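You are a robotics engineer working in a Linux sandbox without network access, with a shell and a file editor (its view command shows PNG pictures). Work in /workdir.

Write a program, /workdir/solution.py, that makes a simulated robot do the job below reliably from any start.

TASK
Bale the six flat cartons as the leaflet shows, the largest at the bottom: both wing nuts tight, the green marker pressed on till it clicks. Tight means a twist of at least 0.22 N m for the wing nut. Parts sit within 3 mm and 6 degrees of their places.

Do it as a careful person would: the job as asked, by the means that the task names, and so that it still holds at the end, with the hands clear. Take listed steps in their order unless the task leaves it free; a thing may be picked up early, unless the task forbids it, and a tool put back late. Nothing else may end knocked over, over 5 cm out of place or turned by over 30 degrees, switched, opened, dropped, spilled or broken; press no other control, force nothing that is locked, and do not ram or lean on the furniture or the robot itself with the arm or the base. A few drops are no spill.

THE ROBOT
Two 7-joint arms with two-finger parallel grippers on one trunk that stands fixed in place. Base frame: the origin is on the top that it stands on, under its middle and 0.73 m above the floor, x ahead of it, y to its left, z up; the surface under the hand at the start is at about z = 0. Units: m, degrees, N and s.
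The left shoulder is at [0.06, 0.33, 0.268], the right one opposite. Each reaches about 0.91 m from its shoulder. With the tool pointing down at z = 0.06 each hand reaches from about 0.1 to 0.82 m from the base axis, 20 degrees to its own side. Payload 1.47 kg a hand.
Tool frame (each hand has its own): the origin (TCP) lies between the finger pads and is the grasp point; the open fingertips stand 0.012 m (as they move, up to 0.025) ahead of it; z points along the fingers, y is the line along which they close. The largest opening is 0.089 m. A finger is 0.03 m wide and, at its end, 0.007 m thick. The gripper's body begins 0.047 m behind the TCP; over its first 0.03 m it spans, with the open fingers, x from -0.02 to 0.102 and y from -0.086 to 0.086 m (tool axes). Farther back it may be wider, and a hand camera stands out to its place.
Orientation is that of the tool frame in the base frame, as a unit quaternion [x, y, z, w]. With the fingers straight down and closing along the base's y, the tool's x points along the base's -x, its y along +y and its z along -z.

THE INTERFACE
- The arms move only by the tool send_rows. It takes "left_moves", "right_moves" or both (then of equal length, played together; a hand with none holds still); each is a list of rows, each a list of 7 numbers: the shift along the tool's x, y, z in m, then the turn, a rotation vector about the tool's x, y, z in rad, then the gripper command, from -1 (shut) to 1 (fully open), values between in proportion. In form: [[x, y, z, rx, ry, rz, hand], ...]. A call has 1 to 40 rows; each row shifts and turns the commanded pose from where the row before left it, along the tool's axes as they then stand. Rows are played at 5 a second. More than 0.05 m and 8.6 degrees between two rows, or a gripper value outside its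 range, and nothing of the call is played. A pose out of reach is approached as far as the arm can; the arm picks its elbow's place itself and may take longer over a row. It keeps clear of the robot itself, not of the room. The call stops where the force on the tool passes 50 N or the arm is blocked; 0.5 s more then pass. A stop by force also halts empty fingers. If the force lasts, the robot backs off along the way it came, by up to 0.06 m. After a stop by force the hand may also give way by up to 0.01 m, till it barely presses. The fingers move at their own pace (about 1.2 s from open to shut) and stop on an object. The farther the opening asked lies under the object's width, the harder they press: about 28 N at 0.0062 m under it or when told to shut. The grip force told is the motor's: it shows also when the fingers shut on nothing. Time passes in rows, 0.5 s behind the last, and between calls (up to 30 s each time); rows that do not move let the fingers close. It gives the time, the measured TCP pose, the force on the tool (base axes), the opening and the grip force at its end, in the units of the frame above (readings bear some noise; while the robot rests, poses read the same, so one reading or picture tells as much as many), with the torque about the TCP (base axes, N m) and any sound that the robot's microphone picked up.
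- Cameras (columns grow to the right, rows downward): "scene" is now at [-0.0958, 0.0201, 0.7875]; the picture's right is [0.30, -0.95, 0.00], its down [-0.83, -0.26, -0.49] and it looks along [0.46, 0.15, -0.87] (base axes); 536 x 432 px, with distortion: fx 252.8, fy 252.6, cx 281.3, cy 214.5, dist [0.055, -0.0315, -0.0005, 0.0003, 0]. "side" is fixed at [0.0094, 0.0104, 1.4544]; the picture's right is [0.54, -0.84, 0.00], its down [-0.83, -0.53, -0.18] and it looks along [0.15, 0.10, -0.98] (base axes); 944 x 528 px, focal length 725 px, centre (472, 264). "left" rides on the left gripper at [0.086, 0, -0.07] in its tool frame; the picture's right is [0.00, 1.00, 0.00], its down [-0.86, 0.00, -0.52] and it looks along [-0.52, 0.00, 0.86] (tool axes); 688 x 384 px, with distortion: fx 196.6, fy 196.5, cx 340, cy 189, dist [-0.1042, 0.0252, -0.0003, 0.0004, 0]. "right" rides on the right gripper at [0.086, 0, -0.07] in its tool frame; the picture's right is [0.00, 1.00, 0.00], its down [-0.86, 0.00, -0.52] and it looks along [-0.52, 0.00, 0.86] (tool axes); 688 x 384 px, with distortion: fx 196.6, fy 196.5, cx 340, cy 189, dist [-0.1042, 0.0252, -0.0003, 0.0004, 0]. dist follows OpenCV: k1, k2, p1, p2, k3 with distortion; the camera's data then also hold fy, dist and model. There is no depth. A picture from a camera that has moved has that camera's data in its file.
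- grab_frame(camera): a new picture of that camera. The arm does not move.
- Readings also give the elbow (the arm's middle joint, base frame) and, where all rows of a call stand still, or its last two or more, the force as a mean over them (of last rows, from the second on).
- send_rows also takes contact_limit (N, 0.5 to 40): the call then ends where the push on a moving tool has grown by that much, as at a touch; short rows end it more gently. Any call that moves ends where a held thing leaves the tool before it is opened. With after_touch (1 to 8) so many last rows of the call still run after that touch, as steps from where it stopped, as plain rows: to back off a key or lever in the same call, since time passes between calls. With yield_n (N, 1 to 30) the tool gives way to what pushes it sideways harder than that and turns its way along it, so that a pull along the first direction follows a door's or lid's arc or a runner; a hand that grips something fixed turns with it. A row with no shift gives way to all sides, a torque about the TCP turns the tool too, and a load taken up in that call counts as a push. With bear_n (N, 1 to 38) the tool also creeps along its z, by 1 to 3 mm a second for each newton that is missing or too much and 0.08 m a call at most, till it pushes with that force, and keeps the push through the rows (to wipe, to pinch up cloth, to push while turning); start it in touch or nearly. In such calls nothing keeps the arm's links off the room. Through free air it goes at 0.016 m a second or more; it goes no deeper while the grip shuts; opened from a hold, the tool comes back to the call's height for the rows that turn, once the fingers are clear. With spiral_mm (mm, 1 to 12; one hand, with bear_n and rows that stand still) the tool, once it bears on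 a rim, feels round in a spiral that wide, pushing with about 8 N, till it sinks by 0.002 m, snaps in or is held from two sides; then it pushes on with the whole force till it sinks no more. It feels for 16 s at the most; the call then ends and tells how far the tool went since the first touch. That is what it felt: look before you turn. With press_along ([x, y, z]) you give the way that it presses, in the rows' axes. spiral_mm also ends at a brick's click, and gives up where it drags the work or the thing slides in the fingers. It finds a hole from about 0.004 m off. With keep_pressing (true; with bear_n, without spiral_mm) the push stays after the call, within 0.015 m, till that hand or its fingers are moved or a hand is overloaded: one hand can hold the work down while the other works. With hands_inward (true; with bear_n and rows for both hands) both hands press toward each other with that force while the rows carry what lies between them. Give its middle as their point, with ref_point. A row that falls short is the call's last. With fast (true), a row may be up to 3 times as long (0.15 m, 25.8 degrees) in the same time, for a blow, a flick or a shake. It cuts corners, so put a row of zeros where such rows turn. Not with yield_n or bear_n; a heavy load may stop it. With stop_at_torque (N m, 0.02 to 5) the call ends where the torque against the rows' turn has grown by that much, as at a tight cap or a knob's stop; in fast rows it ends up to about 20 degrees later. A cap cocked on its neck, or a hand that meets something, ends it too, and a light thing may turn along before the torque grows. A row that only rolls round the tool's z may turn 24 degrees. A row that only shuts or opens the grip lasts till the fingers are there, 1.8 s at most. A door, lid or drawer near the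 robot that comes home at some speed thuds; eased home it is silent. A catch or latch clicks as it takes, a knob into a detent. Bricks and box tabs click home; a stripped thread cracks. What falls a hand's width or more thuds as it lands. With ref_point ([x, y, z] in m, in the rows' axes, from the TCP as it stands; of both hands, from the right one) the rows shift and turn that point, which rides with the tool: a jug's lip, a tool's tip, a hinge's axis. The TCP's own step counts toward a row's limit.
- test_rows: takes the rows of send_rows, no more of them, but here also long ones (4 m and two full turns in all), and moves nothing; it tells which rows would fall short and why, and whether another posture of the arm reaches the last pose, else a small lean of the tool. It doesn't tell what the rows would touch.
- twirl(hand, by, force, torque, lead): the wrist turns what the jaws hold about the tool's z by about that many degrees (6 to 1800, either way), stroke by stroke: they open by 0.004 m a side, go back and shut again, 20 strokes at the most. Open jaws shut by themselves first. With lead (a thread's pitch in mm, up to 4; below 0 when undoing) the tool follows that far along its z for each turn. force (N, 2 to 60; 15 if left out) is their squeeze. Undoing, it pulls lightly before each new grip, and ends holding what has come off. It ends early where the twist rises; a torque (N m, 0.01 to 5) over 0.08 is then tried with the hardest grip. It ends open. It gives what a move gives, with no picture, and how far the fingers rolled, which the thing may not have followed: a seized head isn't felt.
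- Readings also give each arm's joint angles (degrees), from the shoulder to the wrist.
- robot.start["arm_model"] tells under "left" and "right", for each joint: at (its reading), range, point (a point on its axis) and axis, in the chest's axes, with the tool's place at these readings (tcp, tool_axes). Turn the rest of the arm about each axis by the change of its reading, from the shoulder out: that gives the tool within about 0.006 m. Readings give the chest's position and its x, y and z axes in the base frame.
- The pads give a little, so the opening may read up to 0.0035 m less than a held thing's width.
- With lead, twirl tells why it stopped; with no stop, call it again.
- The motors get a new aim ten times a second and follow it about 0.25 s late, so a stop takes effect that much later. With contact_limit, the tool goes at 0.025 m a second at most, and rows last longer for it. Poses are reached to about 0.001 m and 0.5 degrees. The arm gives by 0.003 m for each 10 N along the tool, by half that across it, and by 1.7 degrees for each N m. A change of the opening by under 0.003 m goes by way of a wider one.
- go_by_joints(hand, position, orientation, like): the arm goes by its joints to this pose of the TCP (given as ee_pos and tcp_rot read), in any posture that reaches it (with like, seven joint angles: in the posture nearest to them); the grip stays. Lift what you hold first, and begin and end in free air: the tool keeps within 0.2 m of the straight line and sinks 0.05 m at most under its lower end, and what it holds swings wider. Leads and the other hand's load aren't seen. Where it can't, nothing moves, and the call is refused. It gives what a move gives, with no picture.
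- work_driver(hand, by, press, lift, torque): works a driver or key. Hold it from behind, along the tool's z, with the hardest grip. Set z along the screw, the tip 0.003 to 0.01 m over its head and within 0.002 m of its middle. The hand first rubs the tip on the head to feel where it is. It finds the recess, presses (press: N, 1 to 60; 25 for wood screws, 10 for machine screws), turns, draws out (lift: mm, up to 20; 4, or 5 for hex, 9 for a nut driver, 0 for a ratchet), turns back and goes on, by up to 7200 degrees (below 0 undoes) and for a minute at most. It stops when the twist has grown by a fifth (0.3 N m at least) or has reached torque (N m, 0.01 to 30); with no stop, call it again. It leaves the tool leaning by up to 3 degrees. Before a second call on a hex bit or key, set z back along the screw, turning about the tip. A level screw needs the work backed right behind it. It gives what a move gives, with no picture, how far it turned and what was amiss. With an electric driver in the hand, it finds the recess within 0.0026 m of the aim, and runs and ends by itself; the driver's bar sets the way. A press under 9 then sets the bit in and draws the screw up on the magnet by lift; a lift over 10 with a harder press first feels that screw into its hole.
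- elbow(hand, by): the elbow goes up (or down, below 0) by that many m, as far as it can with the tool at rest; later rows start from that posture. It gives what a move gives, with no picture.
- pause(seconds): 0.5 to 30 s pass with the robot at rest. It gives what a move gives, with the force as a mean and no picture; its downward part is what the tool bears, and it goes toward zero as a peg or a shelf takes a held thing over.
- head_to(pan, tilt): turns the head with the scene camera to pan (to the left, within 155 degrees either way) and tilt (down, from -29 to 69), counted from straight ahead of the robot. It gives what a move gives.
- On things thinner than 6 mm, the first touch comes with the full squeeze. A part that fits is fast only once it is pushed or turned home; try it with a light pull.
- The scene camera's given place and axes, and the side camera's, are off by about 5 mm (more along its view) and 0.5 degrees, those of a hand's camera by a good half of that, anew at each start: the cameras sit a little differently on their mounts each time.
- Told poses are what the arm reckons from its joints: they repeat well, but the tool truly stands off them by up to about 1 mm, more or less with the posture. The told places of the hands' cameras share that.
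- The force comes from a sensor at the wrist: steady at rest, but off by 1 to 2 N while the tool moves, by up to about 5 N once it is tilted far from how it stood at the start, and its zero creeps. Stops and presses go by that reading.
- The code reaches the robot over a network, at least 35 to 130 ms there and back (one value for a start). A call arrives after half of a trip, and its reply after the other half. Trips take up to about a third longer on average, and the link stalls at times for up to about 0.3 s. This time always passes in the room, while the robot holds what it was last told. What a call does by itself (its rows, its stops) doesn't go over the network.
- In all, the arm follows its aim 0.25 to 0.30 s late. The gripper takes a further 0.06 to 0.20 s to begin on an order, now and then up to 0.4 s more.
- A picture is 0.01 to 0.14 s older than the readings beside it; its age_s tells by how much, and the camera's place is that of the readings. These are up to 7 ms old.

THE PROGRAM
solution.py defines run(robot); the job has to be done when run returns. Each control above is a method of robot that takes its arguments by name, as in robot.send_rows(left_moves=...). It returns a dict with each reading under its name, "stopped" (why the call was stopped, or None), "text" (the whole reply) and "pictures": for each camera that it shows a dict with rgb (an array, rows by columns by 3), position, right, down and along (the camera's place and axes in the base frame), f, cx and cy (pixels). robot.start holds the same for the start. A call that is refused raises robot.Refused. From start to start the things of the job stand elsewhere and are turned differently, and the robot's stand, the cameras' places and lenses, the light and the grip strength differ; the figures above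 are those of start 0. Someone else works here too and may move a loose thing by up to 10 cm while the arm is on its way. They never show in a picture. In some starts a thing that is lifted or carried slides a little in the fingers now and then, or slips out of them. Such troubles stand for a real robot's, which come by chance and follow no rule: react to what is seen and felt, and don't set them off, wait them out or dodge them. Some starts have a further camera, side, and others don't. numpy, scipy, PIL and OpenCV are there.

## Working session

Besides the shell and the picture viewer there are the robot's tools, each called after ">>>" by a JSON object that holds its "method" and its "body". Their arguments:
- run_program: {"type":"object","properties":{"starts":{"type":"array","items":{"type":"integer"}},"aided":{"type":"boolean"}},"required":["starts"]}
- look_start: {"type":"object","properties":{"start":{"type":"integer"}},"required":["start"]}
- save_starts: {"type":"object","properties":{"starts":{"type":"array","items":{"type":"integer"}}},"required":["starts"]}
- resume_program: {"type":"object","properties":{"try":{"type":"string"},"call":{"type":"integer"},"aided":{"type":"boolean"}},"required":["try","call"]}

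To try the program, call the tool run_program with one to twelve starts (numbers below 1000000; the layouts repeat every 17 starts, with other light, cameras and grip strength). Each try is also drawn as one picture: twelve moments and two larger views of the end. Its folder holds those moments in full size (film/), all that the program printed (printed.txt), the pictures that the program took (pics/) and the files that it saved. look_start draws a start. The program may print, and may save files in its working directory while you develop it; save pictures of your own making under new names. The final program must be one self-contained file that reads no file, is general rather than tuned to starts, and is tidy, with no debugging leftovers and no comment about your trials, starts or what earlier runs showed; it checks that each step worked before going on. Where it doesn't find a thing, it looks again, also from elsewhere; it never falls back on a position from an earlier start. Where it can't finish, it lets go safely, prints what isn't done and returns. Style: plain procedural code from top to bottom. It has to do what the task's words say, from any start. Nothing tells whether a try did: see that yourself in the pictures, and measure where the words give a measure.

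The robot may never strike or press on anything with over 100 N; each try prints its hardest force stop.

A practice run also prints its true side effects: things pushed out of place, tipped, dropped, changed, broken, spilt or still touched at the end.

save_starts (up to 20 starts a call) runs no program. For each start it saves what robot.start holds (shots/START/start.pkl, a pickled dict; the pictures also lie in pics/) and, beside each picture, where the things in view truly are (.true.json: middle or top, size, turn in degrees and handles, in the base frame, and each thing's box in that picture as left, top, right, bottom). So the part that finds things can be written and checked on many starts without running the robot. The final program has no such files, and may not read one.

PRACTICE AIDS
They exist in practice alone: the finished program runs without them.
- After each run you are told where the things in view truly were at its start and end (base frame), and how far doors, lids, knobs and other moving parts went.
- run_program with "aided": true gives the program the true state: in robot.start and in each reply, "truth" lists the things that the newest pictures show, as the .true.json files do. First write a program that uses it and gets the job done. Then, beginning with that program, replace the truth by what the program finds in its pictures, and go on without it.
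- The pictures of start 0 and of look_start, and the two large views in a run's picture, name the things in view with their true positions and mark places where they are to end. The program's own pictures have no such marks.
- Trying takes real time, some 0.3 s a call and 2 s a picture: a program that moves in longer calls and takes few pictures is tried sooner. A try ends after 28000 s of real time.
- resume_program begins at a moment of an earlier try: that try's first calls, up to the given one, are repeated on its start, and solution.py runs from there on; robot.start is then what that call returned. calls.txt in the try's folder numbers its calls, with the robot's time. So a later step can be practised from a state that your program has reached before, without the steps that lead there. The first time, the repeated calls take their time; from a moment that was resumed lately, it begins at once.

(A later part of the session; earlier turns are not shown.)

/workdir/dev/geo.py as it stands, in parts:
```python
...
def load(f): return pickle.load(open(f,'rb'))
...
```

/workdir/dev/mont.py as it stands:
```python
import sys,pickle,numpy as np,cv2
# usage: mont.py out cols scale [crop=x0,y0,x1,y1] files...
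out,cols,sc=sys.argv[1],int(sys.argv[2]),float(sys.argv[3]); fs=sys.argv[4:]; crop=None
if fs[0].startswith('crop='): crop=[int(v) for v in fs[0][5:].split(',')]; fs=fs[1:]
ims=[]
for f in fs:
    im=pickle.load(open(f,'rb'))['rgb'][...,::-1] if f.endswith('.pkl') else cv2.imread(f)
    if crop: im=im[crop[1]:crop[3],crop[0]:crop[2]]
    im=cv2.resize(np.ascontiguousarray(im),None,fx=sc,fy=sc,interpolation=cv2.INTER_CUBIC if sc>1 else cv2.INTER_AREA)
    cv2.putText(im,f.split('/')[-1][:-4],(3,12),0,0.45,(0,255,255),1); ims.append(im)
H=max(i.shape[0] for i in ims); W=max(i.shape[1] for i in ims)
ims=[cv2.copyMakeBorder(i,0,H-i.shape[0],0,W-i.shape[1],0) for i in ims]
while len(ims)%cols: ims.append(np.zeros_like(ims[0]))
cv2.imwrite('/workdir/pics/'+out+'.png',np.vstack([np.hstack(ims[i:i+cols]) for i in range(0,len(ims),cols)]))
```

```bash
cd /workdir; cut -c1-330 runs/021_start0/printed.txt | grep -v '^r '; python dev/mont.py m 4 2 crop=240,110,440,300 runs/021_start0/mk*.pkl
```

```text
    -90.2 [([0.529, -0.097, 0.14], -40.0, 0)] [0.5287, -0.097, 0.161] [0.1, 0.9, 0.0] 0.0 0.0276  []
    0.3 [([0.314, 0.15, 0.139], 51.0, 0)] [0.3142, 0.1503, 0.1597] [-0.1, 0.7, -0.4] 0.01 0.0276  []
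    0.2 [([0.315, 0.149, 0.11], 51.0, 0)] [0.3159, 0.15, 0.131] [0.0, 1.0, -0.3] 0.0 0.0276  []
   touch 0.2 [([0.315, 0.15, 0.089], 51.0, 0)] [0.3151, 0.1502, 0.1094] [-0.1, 2.1, -0.5] 0.0 0.0276 stopped in row 9 (right hand): the force on the tool changed []
   spiral -0.0 [([0.315, 0.15, 0.087], 51.0, 0)] [0.3151, 0.1506, 0.108] [0.0, 0.6, -0.6] -0.03 0.0276 stopped in row 2 (right hand): it sank and bears again, or i ['the right tool went since the first touch: [-0.0004, 0.0004, -0.001]', 'heard: snap']
   bear 5 0.1 [([0.315, 0.15, 0.076], 90.0, 0), ([0.315, 0.15, 0.087], 51.0, 0)] [0.3151, 0.1506, 0.108] [-1.0, -1.7, 3.8] -0.03 0.0276  []
   bear 10 0.1 [([0.315, 0.15, 0.076], 90.0, 0), ([0.315, 0.15, 0.087], 51.0, 0)] [0.3151, 0.1507, 0.108] [-2.5, -4.8, 9.5] -0.03 0.0276  []
   bear 15 0.1 [([0.315, 0.15, 0.076], 90.0, 0), ([0.315, 0.15, 0.087], 51.0, 0)] [0.3151, 0.1507, 0.108] [-3.9, -7.7, 15.2] -0.03 0.0276  []
   bear 20 0.0 [([0.315, 0.15, 0.076], 90.0, 0), ([0.315, 0.15, 0.087], 54.0, 0)] [0.3161, 0.151, 0.1049] [-3.3, -10.4, 18.6] -0.02 0.0276  []
   bear 25 0.1 [([0.315, 0.151, 0.074], 90.0, 0), ([0.315, 0.151, 0.085], 54.0, 0)] [0.3164, 0.1517, 0.1025] [-5.2, -12.4, 25.3] -0.03 0.0276  []
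   bear 30 0.1 [([0.315, 0.151, 0.074], 90.0, 0), ([0.315, 0.151, 0.085], 54.0, 0)] [0.3165, 0.152, 0.1023] [-5.4, -15.0, 30.7] -0.01 0.0276  []
    0.1 [([0.315, 0.152, 0.087], 55.0, 0)] [0.3154, 0.1513, 0.1446] [0.5, 0.3, -0.3] -0.01 0.0497  []
```

View /workdir/pics/m.png

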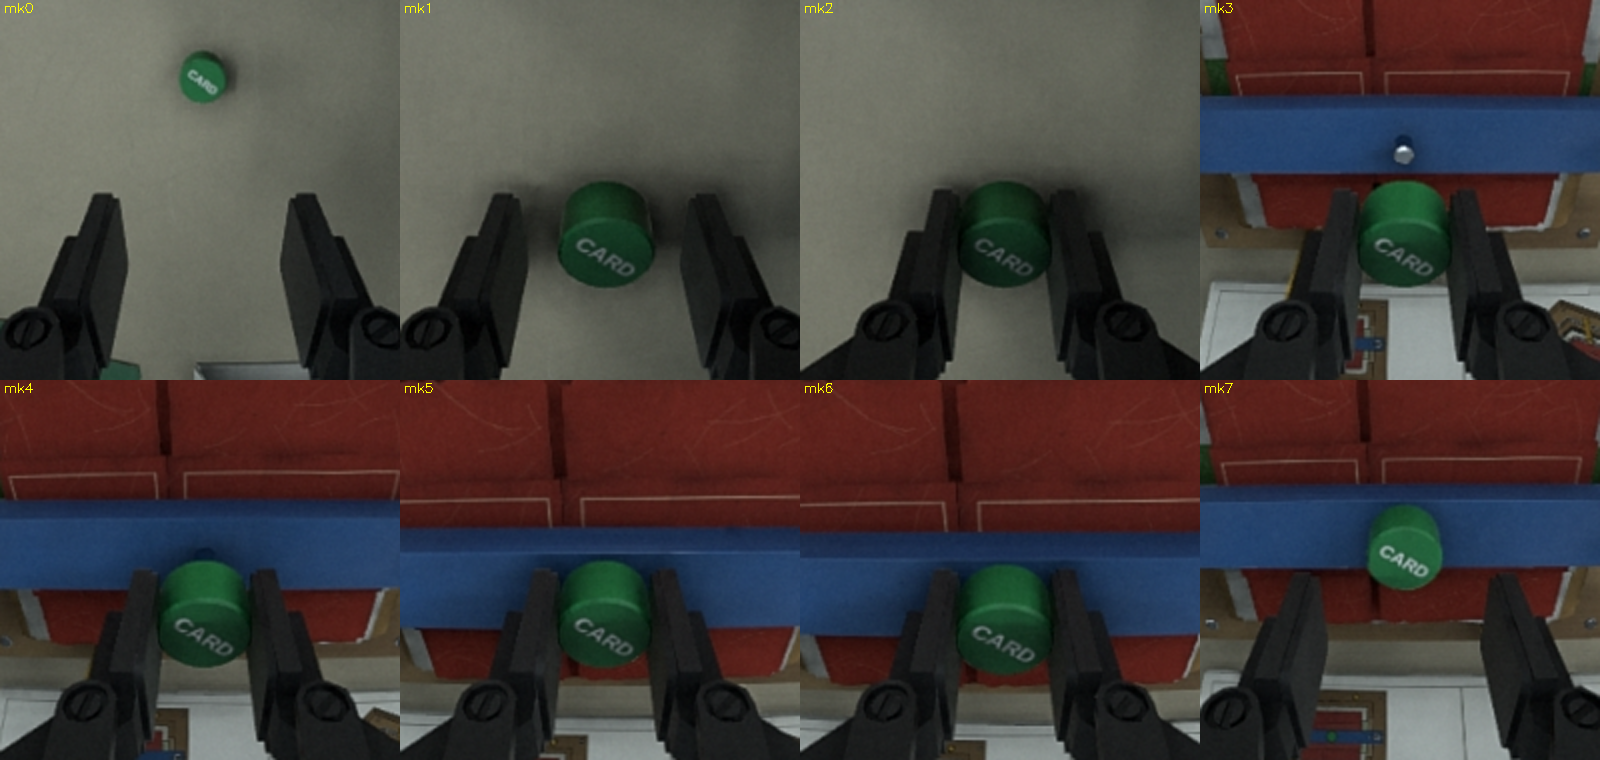

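```bash
cd /workdir
python - <<'EOF'
import json,glob,pickle,numpy as np
np.set_printoptions(precision=3,suppress=True,linewidth=200)
for s in range(17):
    T={}
    for f in glob.glob(f'shots/{s}/pics/*.true.json'):
        for t in json.load(open(f))['things']: T[(t['name'],tuple(t['centre']))]=t
    g=lambda n:[(t['centre'][0],t['centre'][1],int(t['yaw'])) for t in T.values() if n in t['name']]
    P=np.array(g('post'))[:,:2].mean(0) if g('post') else None
    d=pickle.load(open(f'shots/{s}/start.pkl','rb'))
    print(s,'B',(P+[.07,.285]).round(3),'bar',g('bar'),'nut',g('nut'),'mk',[x[:2] for x in g('marker')],'leaf',g('leaflet'),'other',sorted({t['name'] for t in T.values()}-{'guide post','large flat carton','medium flat carton','small flat carton','press bar','wing nut','bale marker','leaflet'}),np.array(d['left_ee_pos']).round(2),np.array(d['right_ee_pos']).round(2))
M=pickle.load(open('shots/0/start.pkl','rb'))['arm_model']
print(M['right']['range']); 
import sys; sys.path.insert(0,'dev'); import kin
print(kin.fk('right',[0]*7)); print(kin.fk('left',[0]*7)[2]); print(M['left']['range'])
EOF
```

```text
0 B [0.315 0.15 ] bar [(0.239, -0.042, 5)] nut [(0.348, -0.128, -134), (0.431, -0.255, -138)] mk [(0.528, -0.097)] leaf [(0.569, 0.198, -95)] other [] [0.35 0.3  0.37] [ 0.32 -0.03  0.38]
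1 B [0.315 0.1  ] bar [(0.34, -0.099, -7)] nut [(0.209, -0.278, 68), (0.296, -0.263, 113)] mk [(0.462, -0.188)] leaf [(0.563, 0.194, -89)] other [] [0.39 0.25 0.32] [ 0.38 -0.1   0.37]
2 B [0.315 0.1  ] bar [(0.215, -0.096, 2)] nut [(0.38, -0.279, 95), (0.44, -0.128, -96)] mk [(0.645, -0.139)] leaf [(0.58, 0.137, -97)] other ['green return box lid flap'] [0.48 0.39 0.31] [ 0.38 -0.09  0.29]
3 B [0.265 0.15 ] bar [(0.257, -0.034, -3)] nut [(0.334, -0.148, -24), (0.343, -0.248, 144)] mk [(0.396, -0.181)] leaf [(0.554, 0.109, -94)] other [] [0.38 0.34 0.3 ] [ 0.51 -0.    0.32]
4 B [0.315 0.15 ] bar [(0.363, -0.028, -5)] nut [(0.159, -0.205, -10), (0.379, -0.1, 84)] mk [(0.499, -0.106)] leaf [(0.614, 0.15, -90)] other [] [0.38 0.31 0.32] [0.46 0.01 0.34]
5 B [0.315 0.1  ] bar [(0.313, -0.304, -13)] nut [(0.327, -0.135, -109), (0.406, -0.131, -146)] mk [(0.429, -0.206)] leaf [(0.578, 0.051, -95)] other [] [0.38 0.26 0.31] [ 0.38 -0.08  0.32]
6 B [0.315 0.3  ] bar [(0.119, -0.07, -71)] nut [(0.332, -0.031, 120), (0.397, 0.027, 148)] mk [(0.519, -0.023)] leaf [] other ['green return box lid flap'] [0.07 0.73 0.38] [0.39 0.05 0.32]
7 B [0.315 0.1  ] bar [(0.328, -0.094, 0)] nut [(0.41, -0.159, -71), (0.546, -0.088, -166)] mk [(0.491, -0.188)] leaf [(0.578, 0.174, -84)] other [] [0.37 0.28 0.32] [ 0.51 -0.06  0.36]
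8 B [0.315 0.1  ] bar [(0.314, -0.094, 6)] nut [(0.321, -0.259, -135), (0.494, -0.192, 101)] mk [(0.51, -0.25)] leaf [(0.589, 0.158, -93)] other [] [0.34 0.19 0.36] [ 0.38 -0.08  0.37]
9 B [0.315 0.1  ] bar [(0.345, -0.088, -1)] nut [(0.459, -0.147, 82), (0.482, -0.273, -135)] mk [(0.605, -0.121)] leaf [(0.594, 0.161, -93)] other [] [0.41 0.27 0.31] [ 0.38 -0.09  0.34]
10 B [0.315 0.1  ] bar [(0.262, -0.096, -179)] nut [(0.268, -0.284, -70), (0.511, -0.129, -103)] mk [(0.445, -0.155)] leaf [(0.565, 0.14, -94)] other [] [0.37 0.28 0.32] [ 0.38 -0.1   0.37]
11 B [0.315 0.05 ] bar [(0.336, -0.363, -176)] nut [(0.344, -0.17, 92), (0.405, -0.157, 42)] mk [(0.44, -0.23)] leaf [(0.58, 0.061, -100)] other [] [0.36 0.15 0.32] [ 0.37 -0.13  0.38]
12 B [0.315 0.2  ] bar [(0.108, 0.113, -96)] nut [(0.404, -0.077, 10), (0.302, -0.18, 45)] mk [(0.602, -0.091)] leaf [(0.601, 0.224, -90)] other [] [0.35 0.44 0.35] [0.39 0.04 0.33]
13 B [0.315 0.2  ] bar [(0.364, 0.017, 5)] nut [(0.349, -0.158, 151), (0.445, -0.057, 1)] mk [(0.523, -0.108)] leaf [(0.617, 0.224, -91)] other [] [0.2  0.7  0.38] [0.46 0.   0.34]
14 B [0.315 0.1  ] bar [(0.33, -0.081, 2)] nut [(0.373, -0.272, 171), (0.442, -0.169, 5)] mk [(0.44, -0.224)] leaf [(0.608, 0.09, -90)] other [] [0.4  0.24 0.33] [ 0.38 -0.11  0.34]
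15 B [0.315 0.3  ] bar [(0.297, 0.099, -6)] nut [(0.337, -0.036, 66), (0.482, 0.063, 91)] mk [(0.605, -0.004)] leaf [(0.618, 0.279, -91)] other ['green return box lid flap'] [0.07 0.73 0.29] [0.39 0.07 0.3 ]
16 B [0.315 0.1  ] bar [(0.245, -0.075, -15)] nut [(0.315, -0.253, -96), (0.367, -0.298, 9)] mk [(0.43, -0.103)] leaf [(0.594, 0.18, -83)] other [] [0.36 0.16 0.33] [ 0.36 -0.15  0.36]
[[-175.0, 175.0], [-116.0, 118.0], [-175.0, 175.0], [-3.0, 181.0], [-175.0, 175.0], [-95.0, 178.0], [-175.0, 175.0]]
(array([-0.041, -0.33 ,  1.15 ]), array([[-1.,  0.,  0.],
       [-0., -1., -0.],
       [ 0., -0.,  1.]]), array([[ 0.06 , -0.33 ,  0.268],
       [ 0.06 , -0.33 ,  0.268],
       [ 0.06 , -0.33 ,  0.561],
       [ 0.112, -0.33 ,  0.561],
       [ 0.035, -0.33 ,  0.904],
       [ 0.035, -0.33 ,  0.904],
       [-0.041, -0.33 ,  1.001]]))
[[ 0.06   0.33   0.268]
 [ 0.06   0.33   0.268]
 [ 0.06   0.33   0.561]
 [ 0.113  0.33   0.561]
 [ 0.035  0.33   0.904]
 [ 0.035  0.33   0.904]
 [-0.041  0.33   1.001]]
[[-175.0, 175.0], [-116.0, 118.0], [-175.0, 175.0], [-3.0, 181.0], [-175.0, 175.0], [-95.0, 178.0], [-175.0, 175.0]]
```

```bash
cd /workdir; ls shots/*/pics/*side.png | tr '\n' ' '; python dev/mont.py m 4 0.72 $(for s in 1 2 3 4 5 6 7 9 11 12 13 15; do echo shots/$s/pics/000_scene.png; done)
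```

```text
shots/0/pics/000_side.png shots/1/pics/000_side.png shots/10/pics/000_side.png shots/11/pics/000_side.png shots/12/pics/000_side.png shots/13/pics/000_side.png shots/14/pics/000_side.png shots/15/pics/000_side.png shots/16/pics/000_side.png shots/2/pics/000_side.png shots/3/pics/000_side.png shots/4/pics/000_side.png shots/5/pics/000_side.png shots/6/pics/000_side.png shots/7/pics/000_side.png shots/8/pics/000_side.png shots/9/pics/000_side.png 
```

View /workdir/pics/m.png

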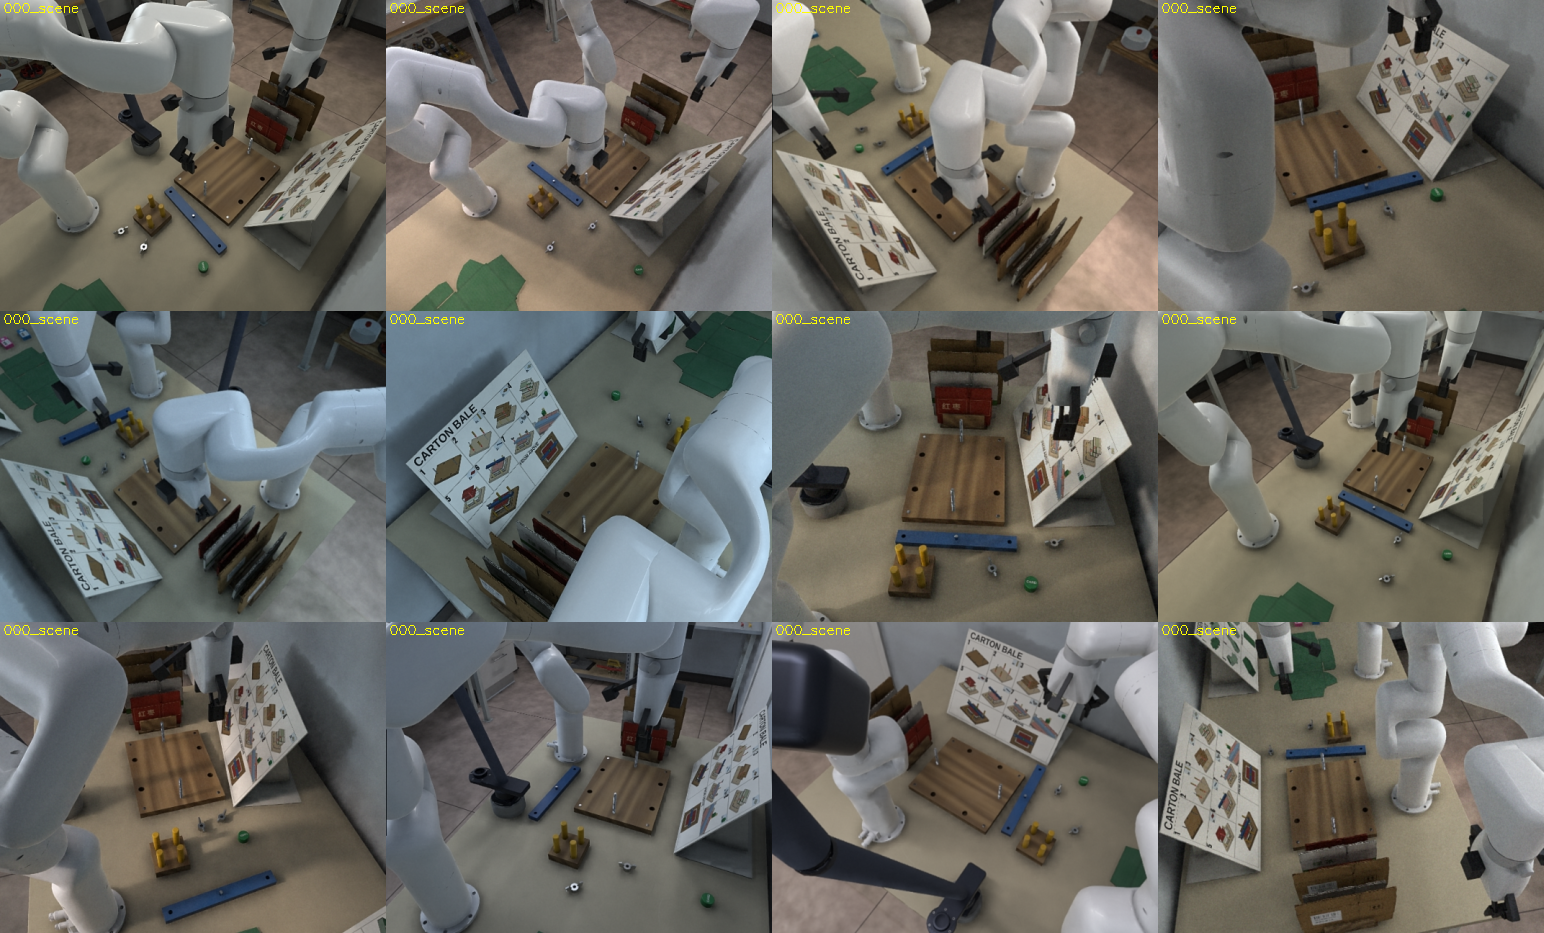

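```bash
cd /workdir
cat dev/e8.py; cat dev/a2.py | head -70
```

```text
B = np.array([0.315, 0.150])
def tool(pitch):
    return rot('y', 90 - pitch) @ rot('z', 90) @ DOWN
def top_state(tag):
    t = S['r']['truth']; t = t['things'] if isinstance(t, dict) else t
    c = sorted([x for x in t if 'flat' in x['name'] and x['centre'][1] < 0.3], key=lambda x: x['centre'][2])
    print(tag, [(round(1000 * (x['centre'][0] - B[0])), round(1000 * (x['centre'][1] - B[1])), int(x['yaw']) % 180 - 90, x['tilt']) for x in c[-2:]], end=' | ')
def push(d, half, zs, along):
    d = np.array(d, float); t = np.array([d[1], -d[0]])
    R = rot('z', 90 if d[0] else 180) @ DOWN
    z = zs + 0.002 + 0.0244
    a = B + d * (half + 0.007 + 0.018) + t * along; b = B + d * (half + 0.007) + t * along
    move('left', [*a, 0.13], R, w=0, quiet=True)
    move('left', [*a, z + 0.012], quiet=True)
    move('left', [*a, z], step=0.005, contact_limit=3, quiet=True)
    move('left', [*b, z], step=0.005, contact_limit=4, quiet=True)
    move('left', [*(b + d * 0.004), z], quiet=True)
    move('left', [*(b + d * 0.004), 0.13], quiet=True)
    top_state('push%s' % d)
def lay(n, y, top, H, L, zs, dy):
    depth = 0.026; T = 0.007; a0, p1, s1, wmax, h1 = 50, 63, 0.020, 0.085, 0.021
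    move('left', [0.315, y, 0.27], rot('z', 180) @ DOWN, w=0.03, quiet=True)
    move('left', [0.315, y, top + 0.025 - depth], quiet=True)
    play('left', [(*S['c']['left'], 0)], quiet=True)
    move('left', [0.315, y, 0.19 + H], quiet=True)
    def place(al, pitch, w, s, u=0):
        piv = np.array([B[0] - H / 2 + 0.005 - 0.005 * u, B[1] + dy, zs])
        R = tool(pitch); e = piv + H * np.array([np.cos(np.radians(al)), 0, np.sin(np.radians(al))])
        return e + R[:, 1] * w / 2 - R[:, 2] * (reach(w) - s), R
    p, R = place(a0, a0, T, depth)
    move('left', p + [0.02, 0, 0.13], R, quiet=True)
    move('left', p + [0.008, 0, 0.02], R, quiet=True)
    move('left', p + [0, 0, 0.0005], R, step=0.005, quiet=True)
    look('right'); S['r']['truth'] = S['truth']
    path = []
    N = 16; a1 = np.degrees(np.arcsin(h1 / H))
    for k in range(1, N + 1):
        u = k / N; w = T + (wmax - T) * min(1, u * 1.15)
        path.append((*place(a0 + (a1 - a0) * u, a0 + (p1 - a0) * u ** 1.5, w, depth + (s1 - depth) * u, u), w))
    play('left', path, quiet=True); top_state('low')
    p, R = S['c']['left']
    move('left', p - R[:, 2] * 0.035, step=0.005, quiet=True); top_state('out')
    move('left', [0.315, B[1] + 0.05, 0.2], tool(90), quiet=True)
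    look('left', f'laid{n}')
    push((-1, 0), H / 2, zs, 0)
    if dy: push((0, np.sign(dy)), L / 2, zs, -0.03 * np.sign(dy))
    move('left', [0.315, B[1] + 0.05, 0.2], tool(90), w=0.089, quiet=True)
    look('left', f'sq{n}'); print()
def run(robot):
    init(robot)
    jump('right', [0.30, -0.10, 0.27], rot('x', 15) @ rot('z', 90) @ DOWN, [45,-30,0,130,0,70,135])
    grip('right', 0.089)
    jump('left', [0.315, 0.45, 0.36], rot('z', 180) @ DOWN, [-25,-35,0,127,0,90,-25])
    for n, (y, top, H, L, dy) in enumerate([(0.451, 0.188, 0.18, 0.22, 0.004), (0.519, 0.188, 0.18, 0.22, -0.004), (0.39, 0.163, 0.155, 0.19, 0.005), (0.492, 0.163, 0.155, 0.19, -0.005), (0.356, 0.138, 0.13, 0.16, 0), (0.424, 0.138, 0.13, 0.16, 0.005)]):
        lay(n, y, top, H, L, 0.020 + 0.0068 * n, dy)
    move('left', [0.3, 0.45, 0.33], rot('z', 180) @ DOWN)
    jump('right', [0.30, -0.10, 0.27], rot('z', -90) @ DOWN, [45,-30,0,130,0,70,-45])
from geo import *
from scipy.ndimage import map_coordinates, gaussian_filter1d
ps=[load(f'../runs/003_start0/board{i}.pkl') for i in range(8)]
def rim(p,c,z,r0):
    g=p['rgb'][...,0].astype(float)
    a=np.linspace(0,2*np.pi,48,endpoint=False); rs=np.arange(r0-0.004,r0+0.004,0.0001)
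    c=np.array(c,float)
    for it in range(4):
        X=np.stack([c[0]+np.outer(np.cos(a),rs),c[1]+np.outer(np.sin(a),rs),np.full((48,len(rs)),z)],-1)
        uv=proj(p,X); v=map_coordinates(g,[uv[...,1],uv[...,0]],order=3,mode='nearest')
        d=gaussian_filter1d(v,3,axis=1,order=1); r=rs[d.argmax(1)]
        A=np.c_[np.cos(a),np.sin(a),np.ones(48)]; w=np.ones(48)
        for k in range(4):
            s=np.linalg.lstsq(A*w[:,None],r*w,rcond=None)[0]; e=r-A@s; w=1/np.sqrt(1+(e/0.0003)**2)
        c=c+s[:2]
    return c,s[2],np.median(abs(e))
obs=[]
H=[(1,1),(1,-1),(-1,1),(-1,-1)]
for i,p in enumerate(ps):
    for j,(a,b) in enumerate(H):
        c,r,e=rim(p,(0.313+a*0.102,0.153+b*0.06),0.018,0.0085)
        uv=proj(p,[*c,0.018])
        if e<0.0004 and 0.007<r<0.0095: obs.append((i,j,uv))
        print(i,j,(c*1000).round(1),round(r*1000,2),round(e*1000,2),uv.round(0))
def res(x,show=False):
    out=[]
    for i,j,uv in obs:
        c,R=cam(ps[i]); c2=c+R@x[:3]; R2=R@Rot.from_rotvec(x[3:6]).as_matrix()
        X=np.array([x[6],x[7],x[8]])+Rot.from_euler('z',x[9]).apply([H[j][0]*x[10],H[j][1]*x[11],0])
        out+=list(proj(ps[i],X,c2,R2)-uv)
    return np.array(out)
s=least_squares(res,[0,0,0,0,0,0,.313,.153,.018,0,.102,.06],x_scale=0.001)
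print(s.x*1000, np.degrees(s.x[3:6]), s.fun.std()); print(np.sqrt(np.diag(np.linalg.inv(s.jac.T@s.jac)))*s.fun.std()*1000)
print(s.fun.reshape(-1,2).round(2).T)
np.save('cal0.npy',s.x)
```

```bash
cd /workdir; mkdir -p src; cat > src/1_head.py <<'EOF'
"""Bale six flat cartons: posts, cartons from large to small, press bar, wing nuts, marker.

Lengths are in m, angles in degrees. A spot is a pose of a hand's TCP, written as
[x, y, z, yaw, lean about x, lean about y]; with all three angles 0 the fingers point
straight down and close along the base's y.
"""
from types import SimpleNamespace

import cv2
import numpy as np
from scipy import ndimage
from scipy.optimize import least_squares
from scipy.spatial.transform import Rotation

# The parts. Places on the board are counted from its middle, with y along the studs.
BOARD_SIZE, BOARD_TOP = (0.24, 0.29), 0.020
HOLES = np.array([[0.102, 0.06], [0.102, -0.06], [-0.102, 0.06], [-0.102, -0.06]])
HOLE_RADIUS = 0.0085
STUDS, STUD_TOP = np.array([[0.0, -0.12], [0.0, 0.12]]), 0.100
POST_RADIUS, POST_FOOT, POST_TOP = 0.008, 0.003, 0.083
CARTONS = {'large': (0.18, 0.22), 'medium': (0.155, 0.19), 'small': (0.13, 0.16)}
CARTON_THICK, RACK_FLOOR = 0.0069, 0.008
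STACK_TOP = BOARD_TOP + 6 * CARTON_THICK
BAR_SIZE, BAR_THICK, PIN_TOP = (0.27, 0.032), 0.016, 0.028
BAR_TOP = STACK_TOP + BAR_THICK
HUB_RADIUS, HUB_TOP, WING_SPAN, NUT_TOP, PITCH = 0.0095, 0.012, 0.046, 0.023, 0.00125
MARKER_RADIUS, MARKER_TOP = 0.014, 0.018
TIGHT = 0.5  # N m, well over the 0.22 that is asked for

# The robot.
HANDS = ('right', 'left')
SHOULDER = {'left': np.array([0.06, 0.33, 0.268]), 'right': np.array([0.06, -0.33, 0.268])}
DOWN = np.diag([-1.0, 1.0, -1.0])
OPEN = 0.0888
HIGH = 0.33  # a hand at this height is over everything on the table

bot = SimpleNamespace(robot=None, reading=None, aim={}, width={}, offset={}, mount={}, lens={}, sounds=[])
job = SimpleNamespace(board=None, blocks={}, loose={}, done=[])


class Trouble(Exception):
    """A step did not work out."""


class Slipped(Trouble):
    """What the hand carried has left the fingers."""


EOF
cat > src/2_motion.py <<'EOF'
# ---------------------------------------------------------------- poses and moves

def wrap(angle, period=360.0):
    return (angle + period / 2) % period - period / 2


def heading(yaw):
    return np.array([np.cos(np.radians(yaw)), np.sin(np.radians(yaw))])


def yaw_of(vector):
    return np.degrees(np.arctan2(vector[1], vector[0]))


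def turned(points, yaw):
    c, s = heading(yaw)
    return np.asarray(points, float) @ np.array([[c, s], [-s, c]])


def on_board(points):
    return job.board[:2] + turned(points, job.board[2])


def spot(xy, z, yaw, lean=(0.0, 0.0)):
    return np.array([xy[0], xy[1], z, yaw, lean[0], lean[1]], float)


def shifted(place, by):
    return place + np.r_[by, np.zeros(6 - len(by))]


def at_height(place, z):
    return shifted(place, [0, 0, z - place[2]])


def axes_of(place):
    """The tool's axes at a spot, as columns."""
    lean = Rotation.from_rotvec([place[4], place[5], 0], degrees=True)
    return (lean * Rotation.from_euler('z', place[3], degrees=True)).as_matrix() @ DOWN


def measured(hand):
    """The spot where the hand is, by the newest reading."""
    axes = Rotation.from_quat(bot.reading[hand + '_tcp_rot']).as_matrix()
    lean = np.cross([0, 0, -1], axes[:, 2]) / np.sinc(np.arccos(np.clip(-axes[2, 2], -1, 1)) / np.pi)
    upright = Rotation.from_rotvec(-lean).as_matrix() @ axes @ DOWN
    position = np.array(bot.reading[hand + '_ee_pos']) - bot.offset[hand]
    return np.r_[position, yaw_of(upright[:, 0]), np.degrees(lean[:2])]


def bearing(hand, xy):
    return yaw_of(np.asarray(xy)[:2] - SHOULDER[hand][:2])


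def roll_of(hand, place):
    """The wrist's roll at a spot, from 0 to 360; the wrist cannot pass through either end."""
    return (place[3] - bearing(hand, place)) % 360


def tip_reach(width):
    """How far the fingertips stand ahead of the TCP at this opening."""
    return np.sqrt(0.055 ** 2 - (width / 2 - 0.0089) ** 2) - 0.030


def opening(hand):
    return bot.reading[hand + '_opening']


def note(reply):
    bot.reading = reply
    bot.sounds += [line for line in reply['text'].split('\n') if line.startswith('heard')]


def play(hand, path, **options):
    """Send a path of (spot, opening) as rows. Returns why it was stopped, or None."""
    for first in range(0, len(path), 40):
        last, rows = bot.aim[hand], []
        for place, width in path[first:first + 40]:
            axes = axes_of(last)
            turn = Rotation.from_matrix(axes.T @ axes_of(place)).as_rotvec()
            rows.append([*map(float, (place[:3] - last[:3]) @ axes), *map(float, turn),
                         float(np.clip(2 * width / OPEN - 1, -1, 1))])
            last, bot.width[hand] = place, width
        note(bot.robot.send_rows(**{hand + '_moves': rows}, **options))
        stopped = bot.reading['stopped']
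        miss = measured(hand) - last
        miss[3] = wrap(miss[3])
        # Rows count from the commanded pose, which the readings show only with some scatter.
        lost = stopped or 'bear_n' in options or np.linalg.norm(miss[:3]) > 0.003 or np.abs(miss[3:]).max() > 2
        bot.aim[hand] = last + miss * (1.0 if lost else 0.4)
        if stopped and 'left the tool' in stopped:
            raise Slipped('it slipped out of the fingers')
        if stopped:
            return stopped
    return None


def line(hand, start, goal, step=0.04):
    """Spots a row apart, along a straight line on which the wrist stays within its range."""
    change = goal - start
    roll, to_roll = roll_of(hand, start), roll_of(hand, goal)
    turn = abs(to_roll - roll + wrap(bearing(hand, goal) - bearing(hand, start)))
    count = int(max(1, np.ceil(np.linalg.norm(change[:3]) / step), np.ceil(np.hypot(turn, np.hypot(*change[4:])) / 6.5)))
    spots = [start + change * i / count for i in range(1, count + 1)]
    for i, place in enumerate(spots, 1):
        place[3] = bearing(hand, place) + roll + (to_roll - roll) * i / count
    return spots


def move(hand, goal, width=None, step=0.04, **options):
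    width = bot.width[hand] if width is None else width
    return play(hand, [(place, width) for place in line(hand, bot.aim[hand], goal, step)], **options)


def feel(hand, goal, force):
    """Go slowly toward a spot; True if something stopped the hand on the way."""
    return move(hand, goal, step=0.004, contact_limit=force) is not None


def rise(hand, z, step=0.04):
    if bot.aim[hand][2] < z:
        move(hand, at_height(bot.aim[hand], z), step=step)


def grip(hand, width):
    play(hand, [(bot.aim[hand], width)])
    return opening(hand)


def roll(hand, by, sink=0.0, rest=0, **options):
    """Turn the hand about the vertical, anticlockwise from above, and then rest for some rows."""
    count = int(np.ceil(abs(by) / 20))
    path = [(shifted(bot.aim[hand], [0, 0, -sink * i / count, by * i / count]), bot.width[hand])
            for i in range(1, count + 1)]
    return play(hand, path + path[-1:] * rest, **options)


def press(hand, force, **options):
    return play(hand, [(bot.aim[hand], bot.width[hand])] * 5, bear_n=force, **options)


# ---------------------------------------------------------------- keeping clear

def block(xy, yaw, size, top):
    """An obstacle: a box that stands on the table."""
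    return np.array([xy[0], xy[1], yaw, size[0] / 2, size[1] / 2, top])


def box_points(x, y, z, gap=0.016):
    ticks = [np.linspace(low, high, int(abs(high - low) / gap) + 2) for low, high in (x, y, z)]
    return np.stack(np.meshgrid(*ticks), -1).reshape(-1, 3)


def hand_points(width):
    """Points that fill the gripper, in the tool's frame."""
    tip, inner, knuckle = tip_reach(width), width / 2, 0.054 + 0.4 * width
    finger = np.vstack([box_points((-0.015, 0.015), (inner, inner + 0.007), (tip - 0.012, tip)),
                        box_points((-0.015, 0.015), (inner, inner + 0.013), (tip - 0.04, tip - 0.012)),
                        box_points((-0.015, 0.015), (inner, (inner + knuckle) / 2), (tip - 0.06, tip - 0.045)),
                        box_points((-0.015, 0.015), (inner, knuckle), (tip - 0.09, tip - 0.064))])
    return np.vstack([finger, finger * [1, -1, 1],
                      box_points((-0.03, 0.03), (-0.053, 0.053), (-0.08, -0.047)),
                      box_points((0.04, 0.11), (-0.02, 0.02), (-0.095, -0.047), 0.024),
                      box_points((-0.06, 0.04), (-0.053, 0.053), (-0.15, -0.08), 0.04),
                      box_points((-0.045, 0.045), (-0.045, 0.045), (-0.32, -0.17), 0.05)])


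def wrist_of(hand, place):
    along = axes_of(place)[:, 2]
    back = place[:3] - 0.246 * along
    inward = np.r_[SHOULDER[hand][:2] - back[:2], 0]
    inward -= along * (inward @ along)
    return back + 0.076 * inward / np.linalg.norm(inward)


def strain(hand, place):
    """How near a spot is to the limits of the arm: under 1 it is within them."""
    stretch = np.linalg.norm(wrist_of(hand, place) - SHOULDER[hand])
    radius = np.linalg.norm(place[:2] - SHOULDER[hand][:2])
    return max(abs(stretch - 0.395) / 0.25, abs(roll_of(hand, place) - 180) / 166, 0.205 / radius)


def clearance(spots, points, skip=()):
    """The least distance from these points of a hand, at any of the spots, to an obstacle."""
    cloud = np.vstack([points @ axes_of(place).T + place[:3] for place in spots])
    least = 1.0
    for name, blocks in job.blocks.items():
        for x, y, yaw, half_x, half_y, top in ([] if name in skip else blocks):
            near = cloud[cloud[:, 2] < top + 0.05]
            if len(near):
                aside = np.maximum(np.abs(turned(near[:, :2] - [x, y], -yaw)) - [half_x, half_y], 0)
                least = min(least, np.hypot(np.hypot(*aside.T), np.maximum(near[:, 2] - top, 0)).min())
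    return least


def choose(options, width, skip=(), load=None):
    """Of options (hand, spots, ...), the one with the most room around it and the least strain."""
    points = hand_points(width) if load is None else np.vstack([hand_points(width), load])
    best, best_score = None, -np.inf
    for option in options:
        hand, spots = option[:2]
        worst = max(strain(hand, place) for place in spots)
        if worst < 1:
            room = clearance(spots, points, skip)
            score = min(room, 0.015) / 0.015 - max(worst - 0.75, 0) - 0.1 * worst + 0.1 * (hand == bot.busy)
            if room > 0 and score > best_score:
                best, best_score = option, score
    if best is None:
        raise Trouble('no hand can get there')
    return best


def travel(hand, goal, width=None, load=None):
    """Go to a spot in free air: up, across as low as is clear, and down."""
    width = bot.width[hand] if width is None else width
    points = hand_points(max(width, opening(hand)))
    points = points if load is None else np.vstack([points, load])
    start = bot.aim[hand]
    lowest = min(start[2], goal[2])
    wanted = min(0.018, 0.9 * clearance([start, goal], points))
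    best, best_room = None, -1.0
    for z in np.arange(lowest, max(HIGH, start[2], goal[2]) + 0.07, 0.03):
        corners = [start, at_height(start, max(z, start[2])), at_height(goal, max(z, goal[2])), goal]
        across = line(hand, corners[1], corners[2])
        if best is not None and max(strain(hand, place) for place in across) > 1:
            break
        room = clearance(across, points)
        if room > best_room:
            best, best_room = corners, room
        if room >= wanted:
            break
    if best_room <= 0:
        raise Trouble('there is no clear way')
    path = [(place, width) for a, b in zip(best, best[1:]) if np.abs(a - b).max() > 1e-4 for place in line(hand, a, b)]
    if play(hand, path) or np.linalg.norm(measured(hand)[:3] - goal[:3]) > 0.01:
        raise Trouble('the arm was held up on its way')


def raise_elbow(hand, goal):
    """Go to a high spot in the posture with the elbow over the shoulder."""
    side = 1 if hand == 'right' else -1
    like = [side * bearing(hand, goal), -25, 0, 125, 0, 80, side * (180 - roll_of(hand, goal))]
    note(bot.robot.go_by_joints(hand=hand, position=[*map(float, goal[:3] + bot.offset[hand])], like=[*map(float, like)],
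                                orientation=[*map(float, Rotation.from_matrix(axes_of(goal)).as_quat())]))
    bot.aim[hand] = measured(hand)


def park(hand):
    xy = SHOULDER[hand][:2] + [0.18, 0.24 if hand == 'left' else -0.24]
    if np.linalg.norm(bot.aim[hand][:2] - xy) > 0.02:
        travel(hand, spot(xy, HIGH, bearing(hand, xy) + np.clip(roll_of(hand, bot.aim[hand]), 120, 240)))


def use(hand):
    """Get the other hand out of this one's way."""
    park('left' if hand == 'right' else 'right')
    bot.busy = hand


EOF
sed -i 's/reading=None, aim={}/reading=None, busy=None, aim={}/' src/1_head.py
```

```text
(no output)
```

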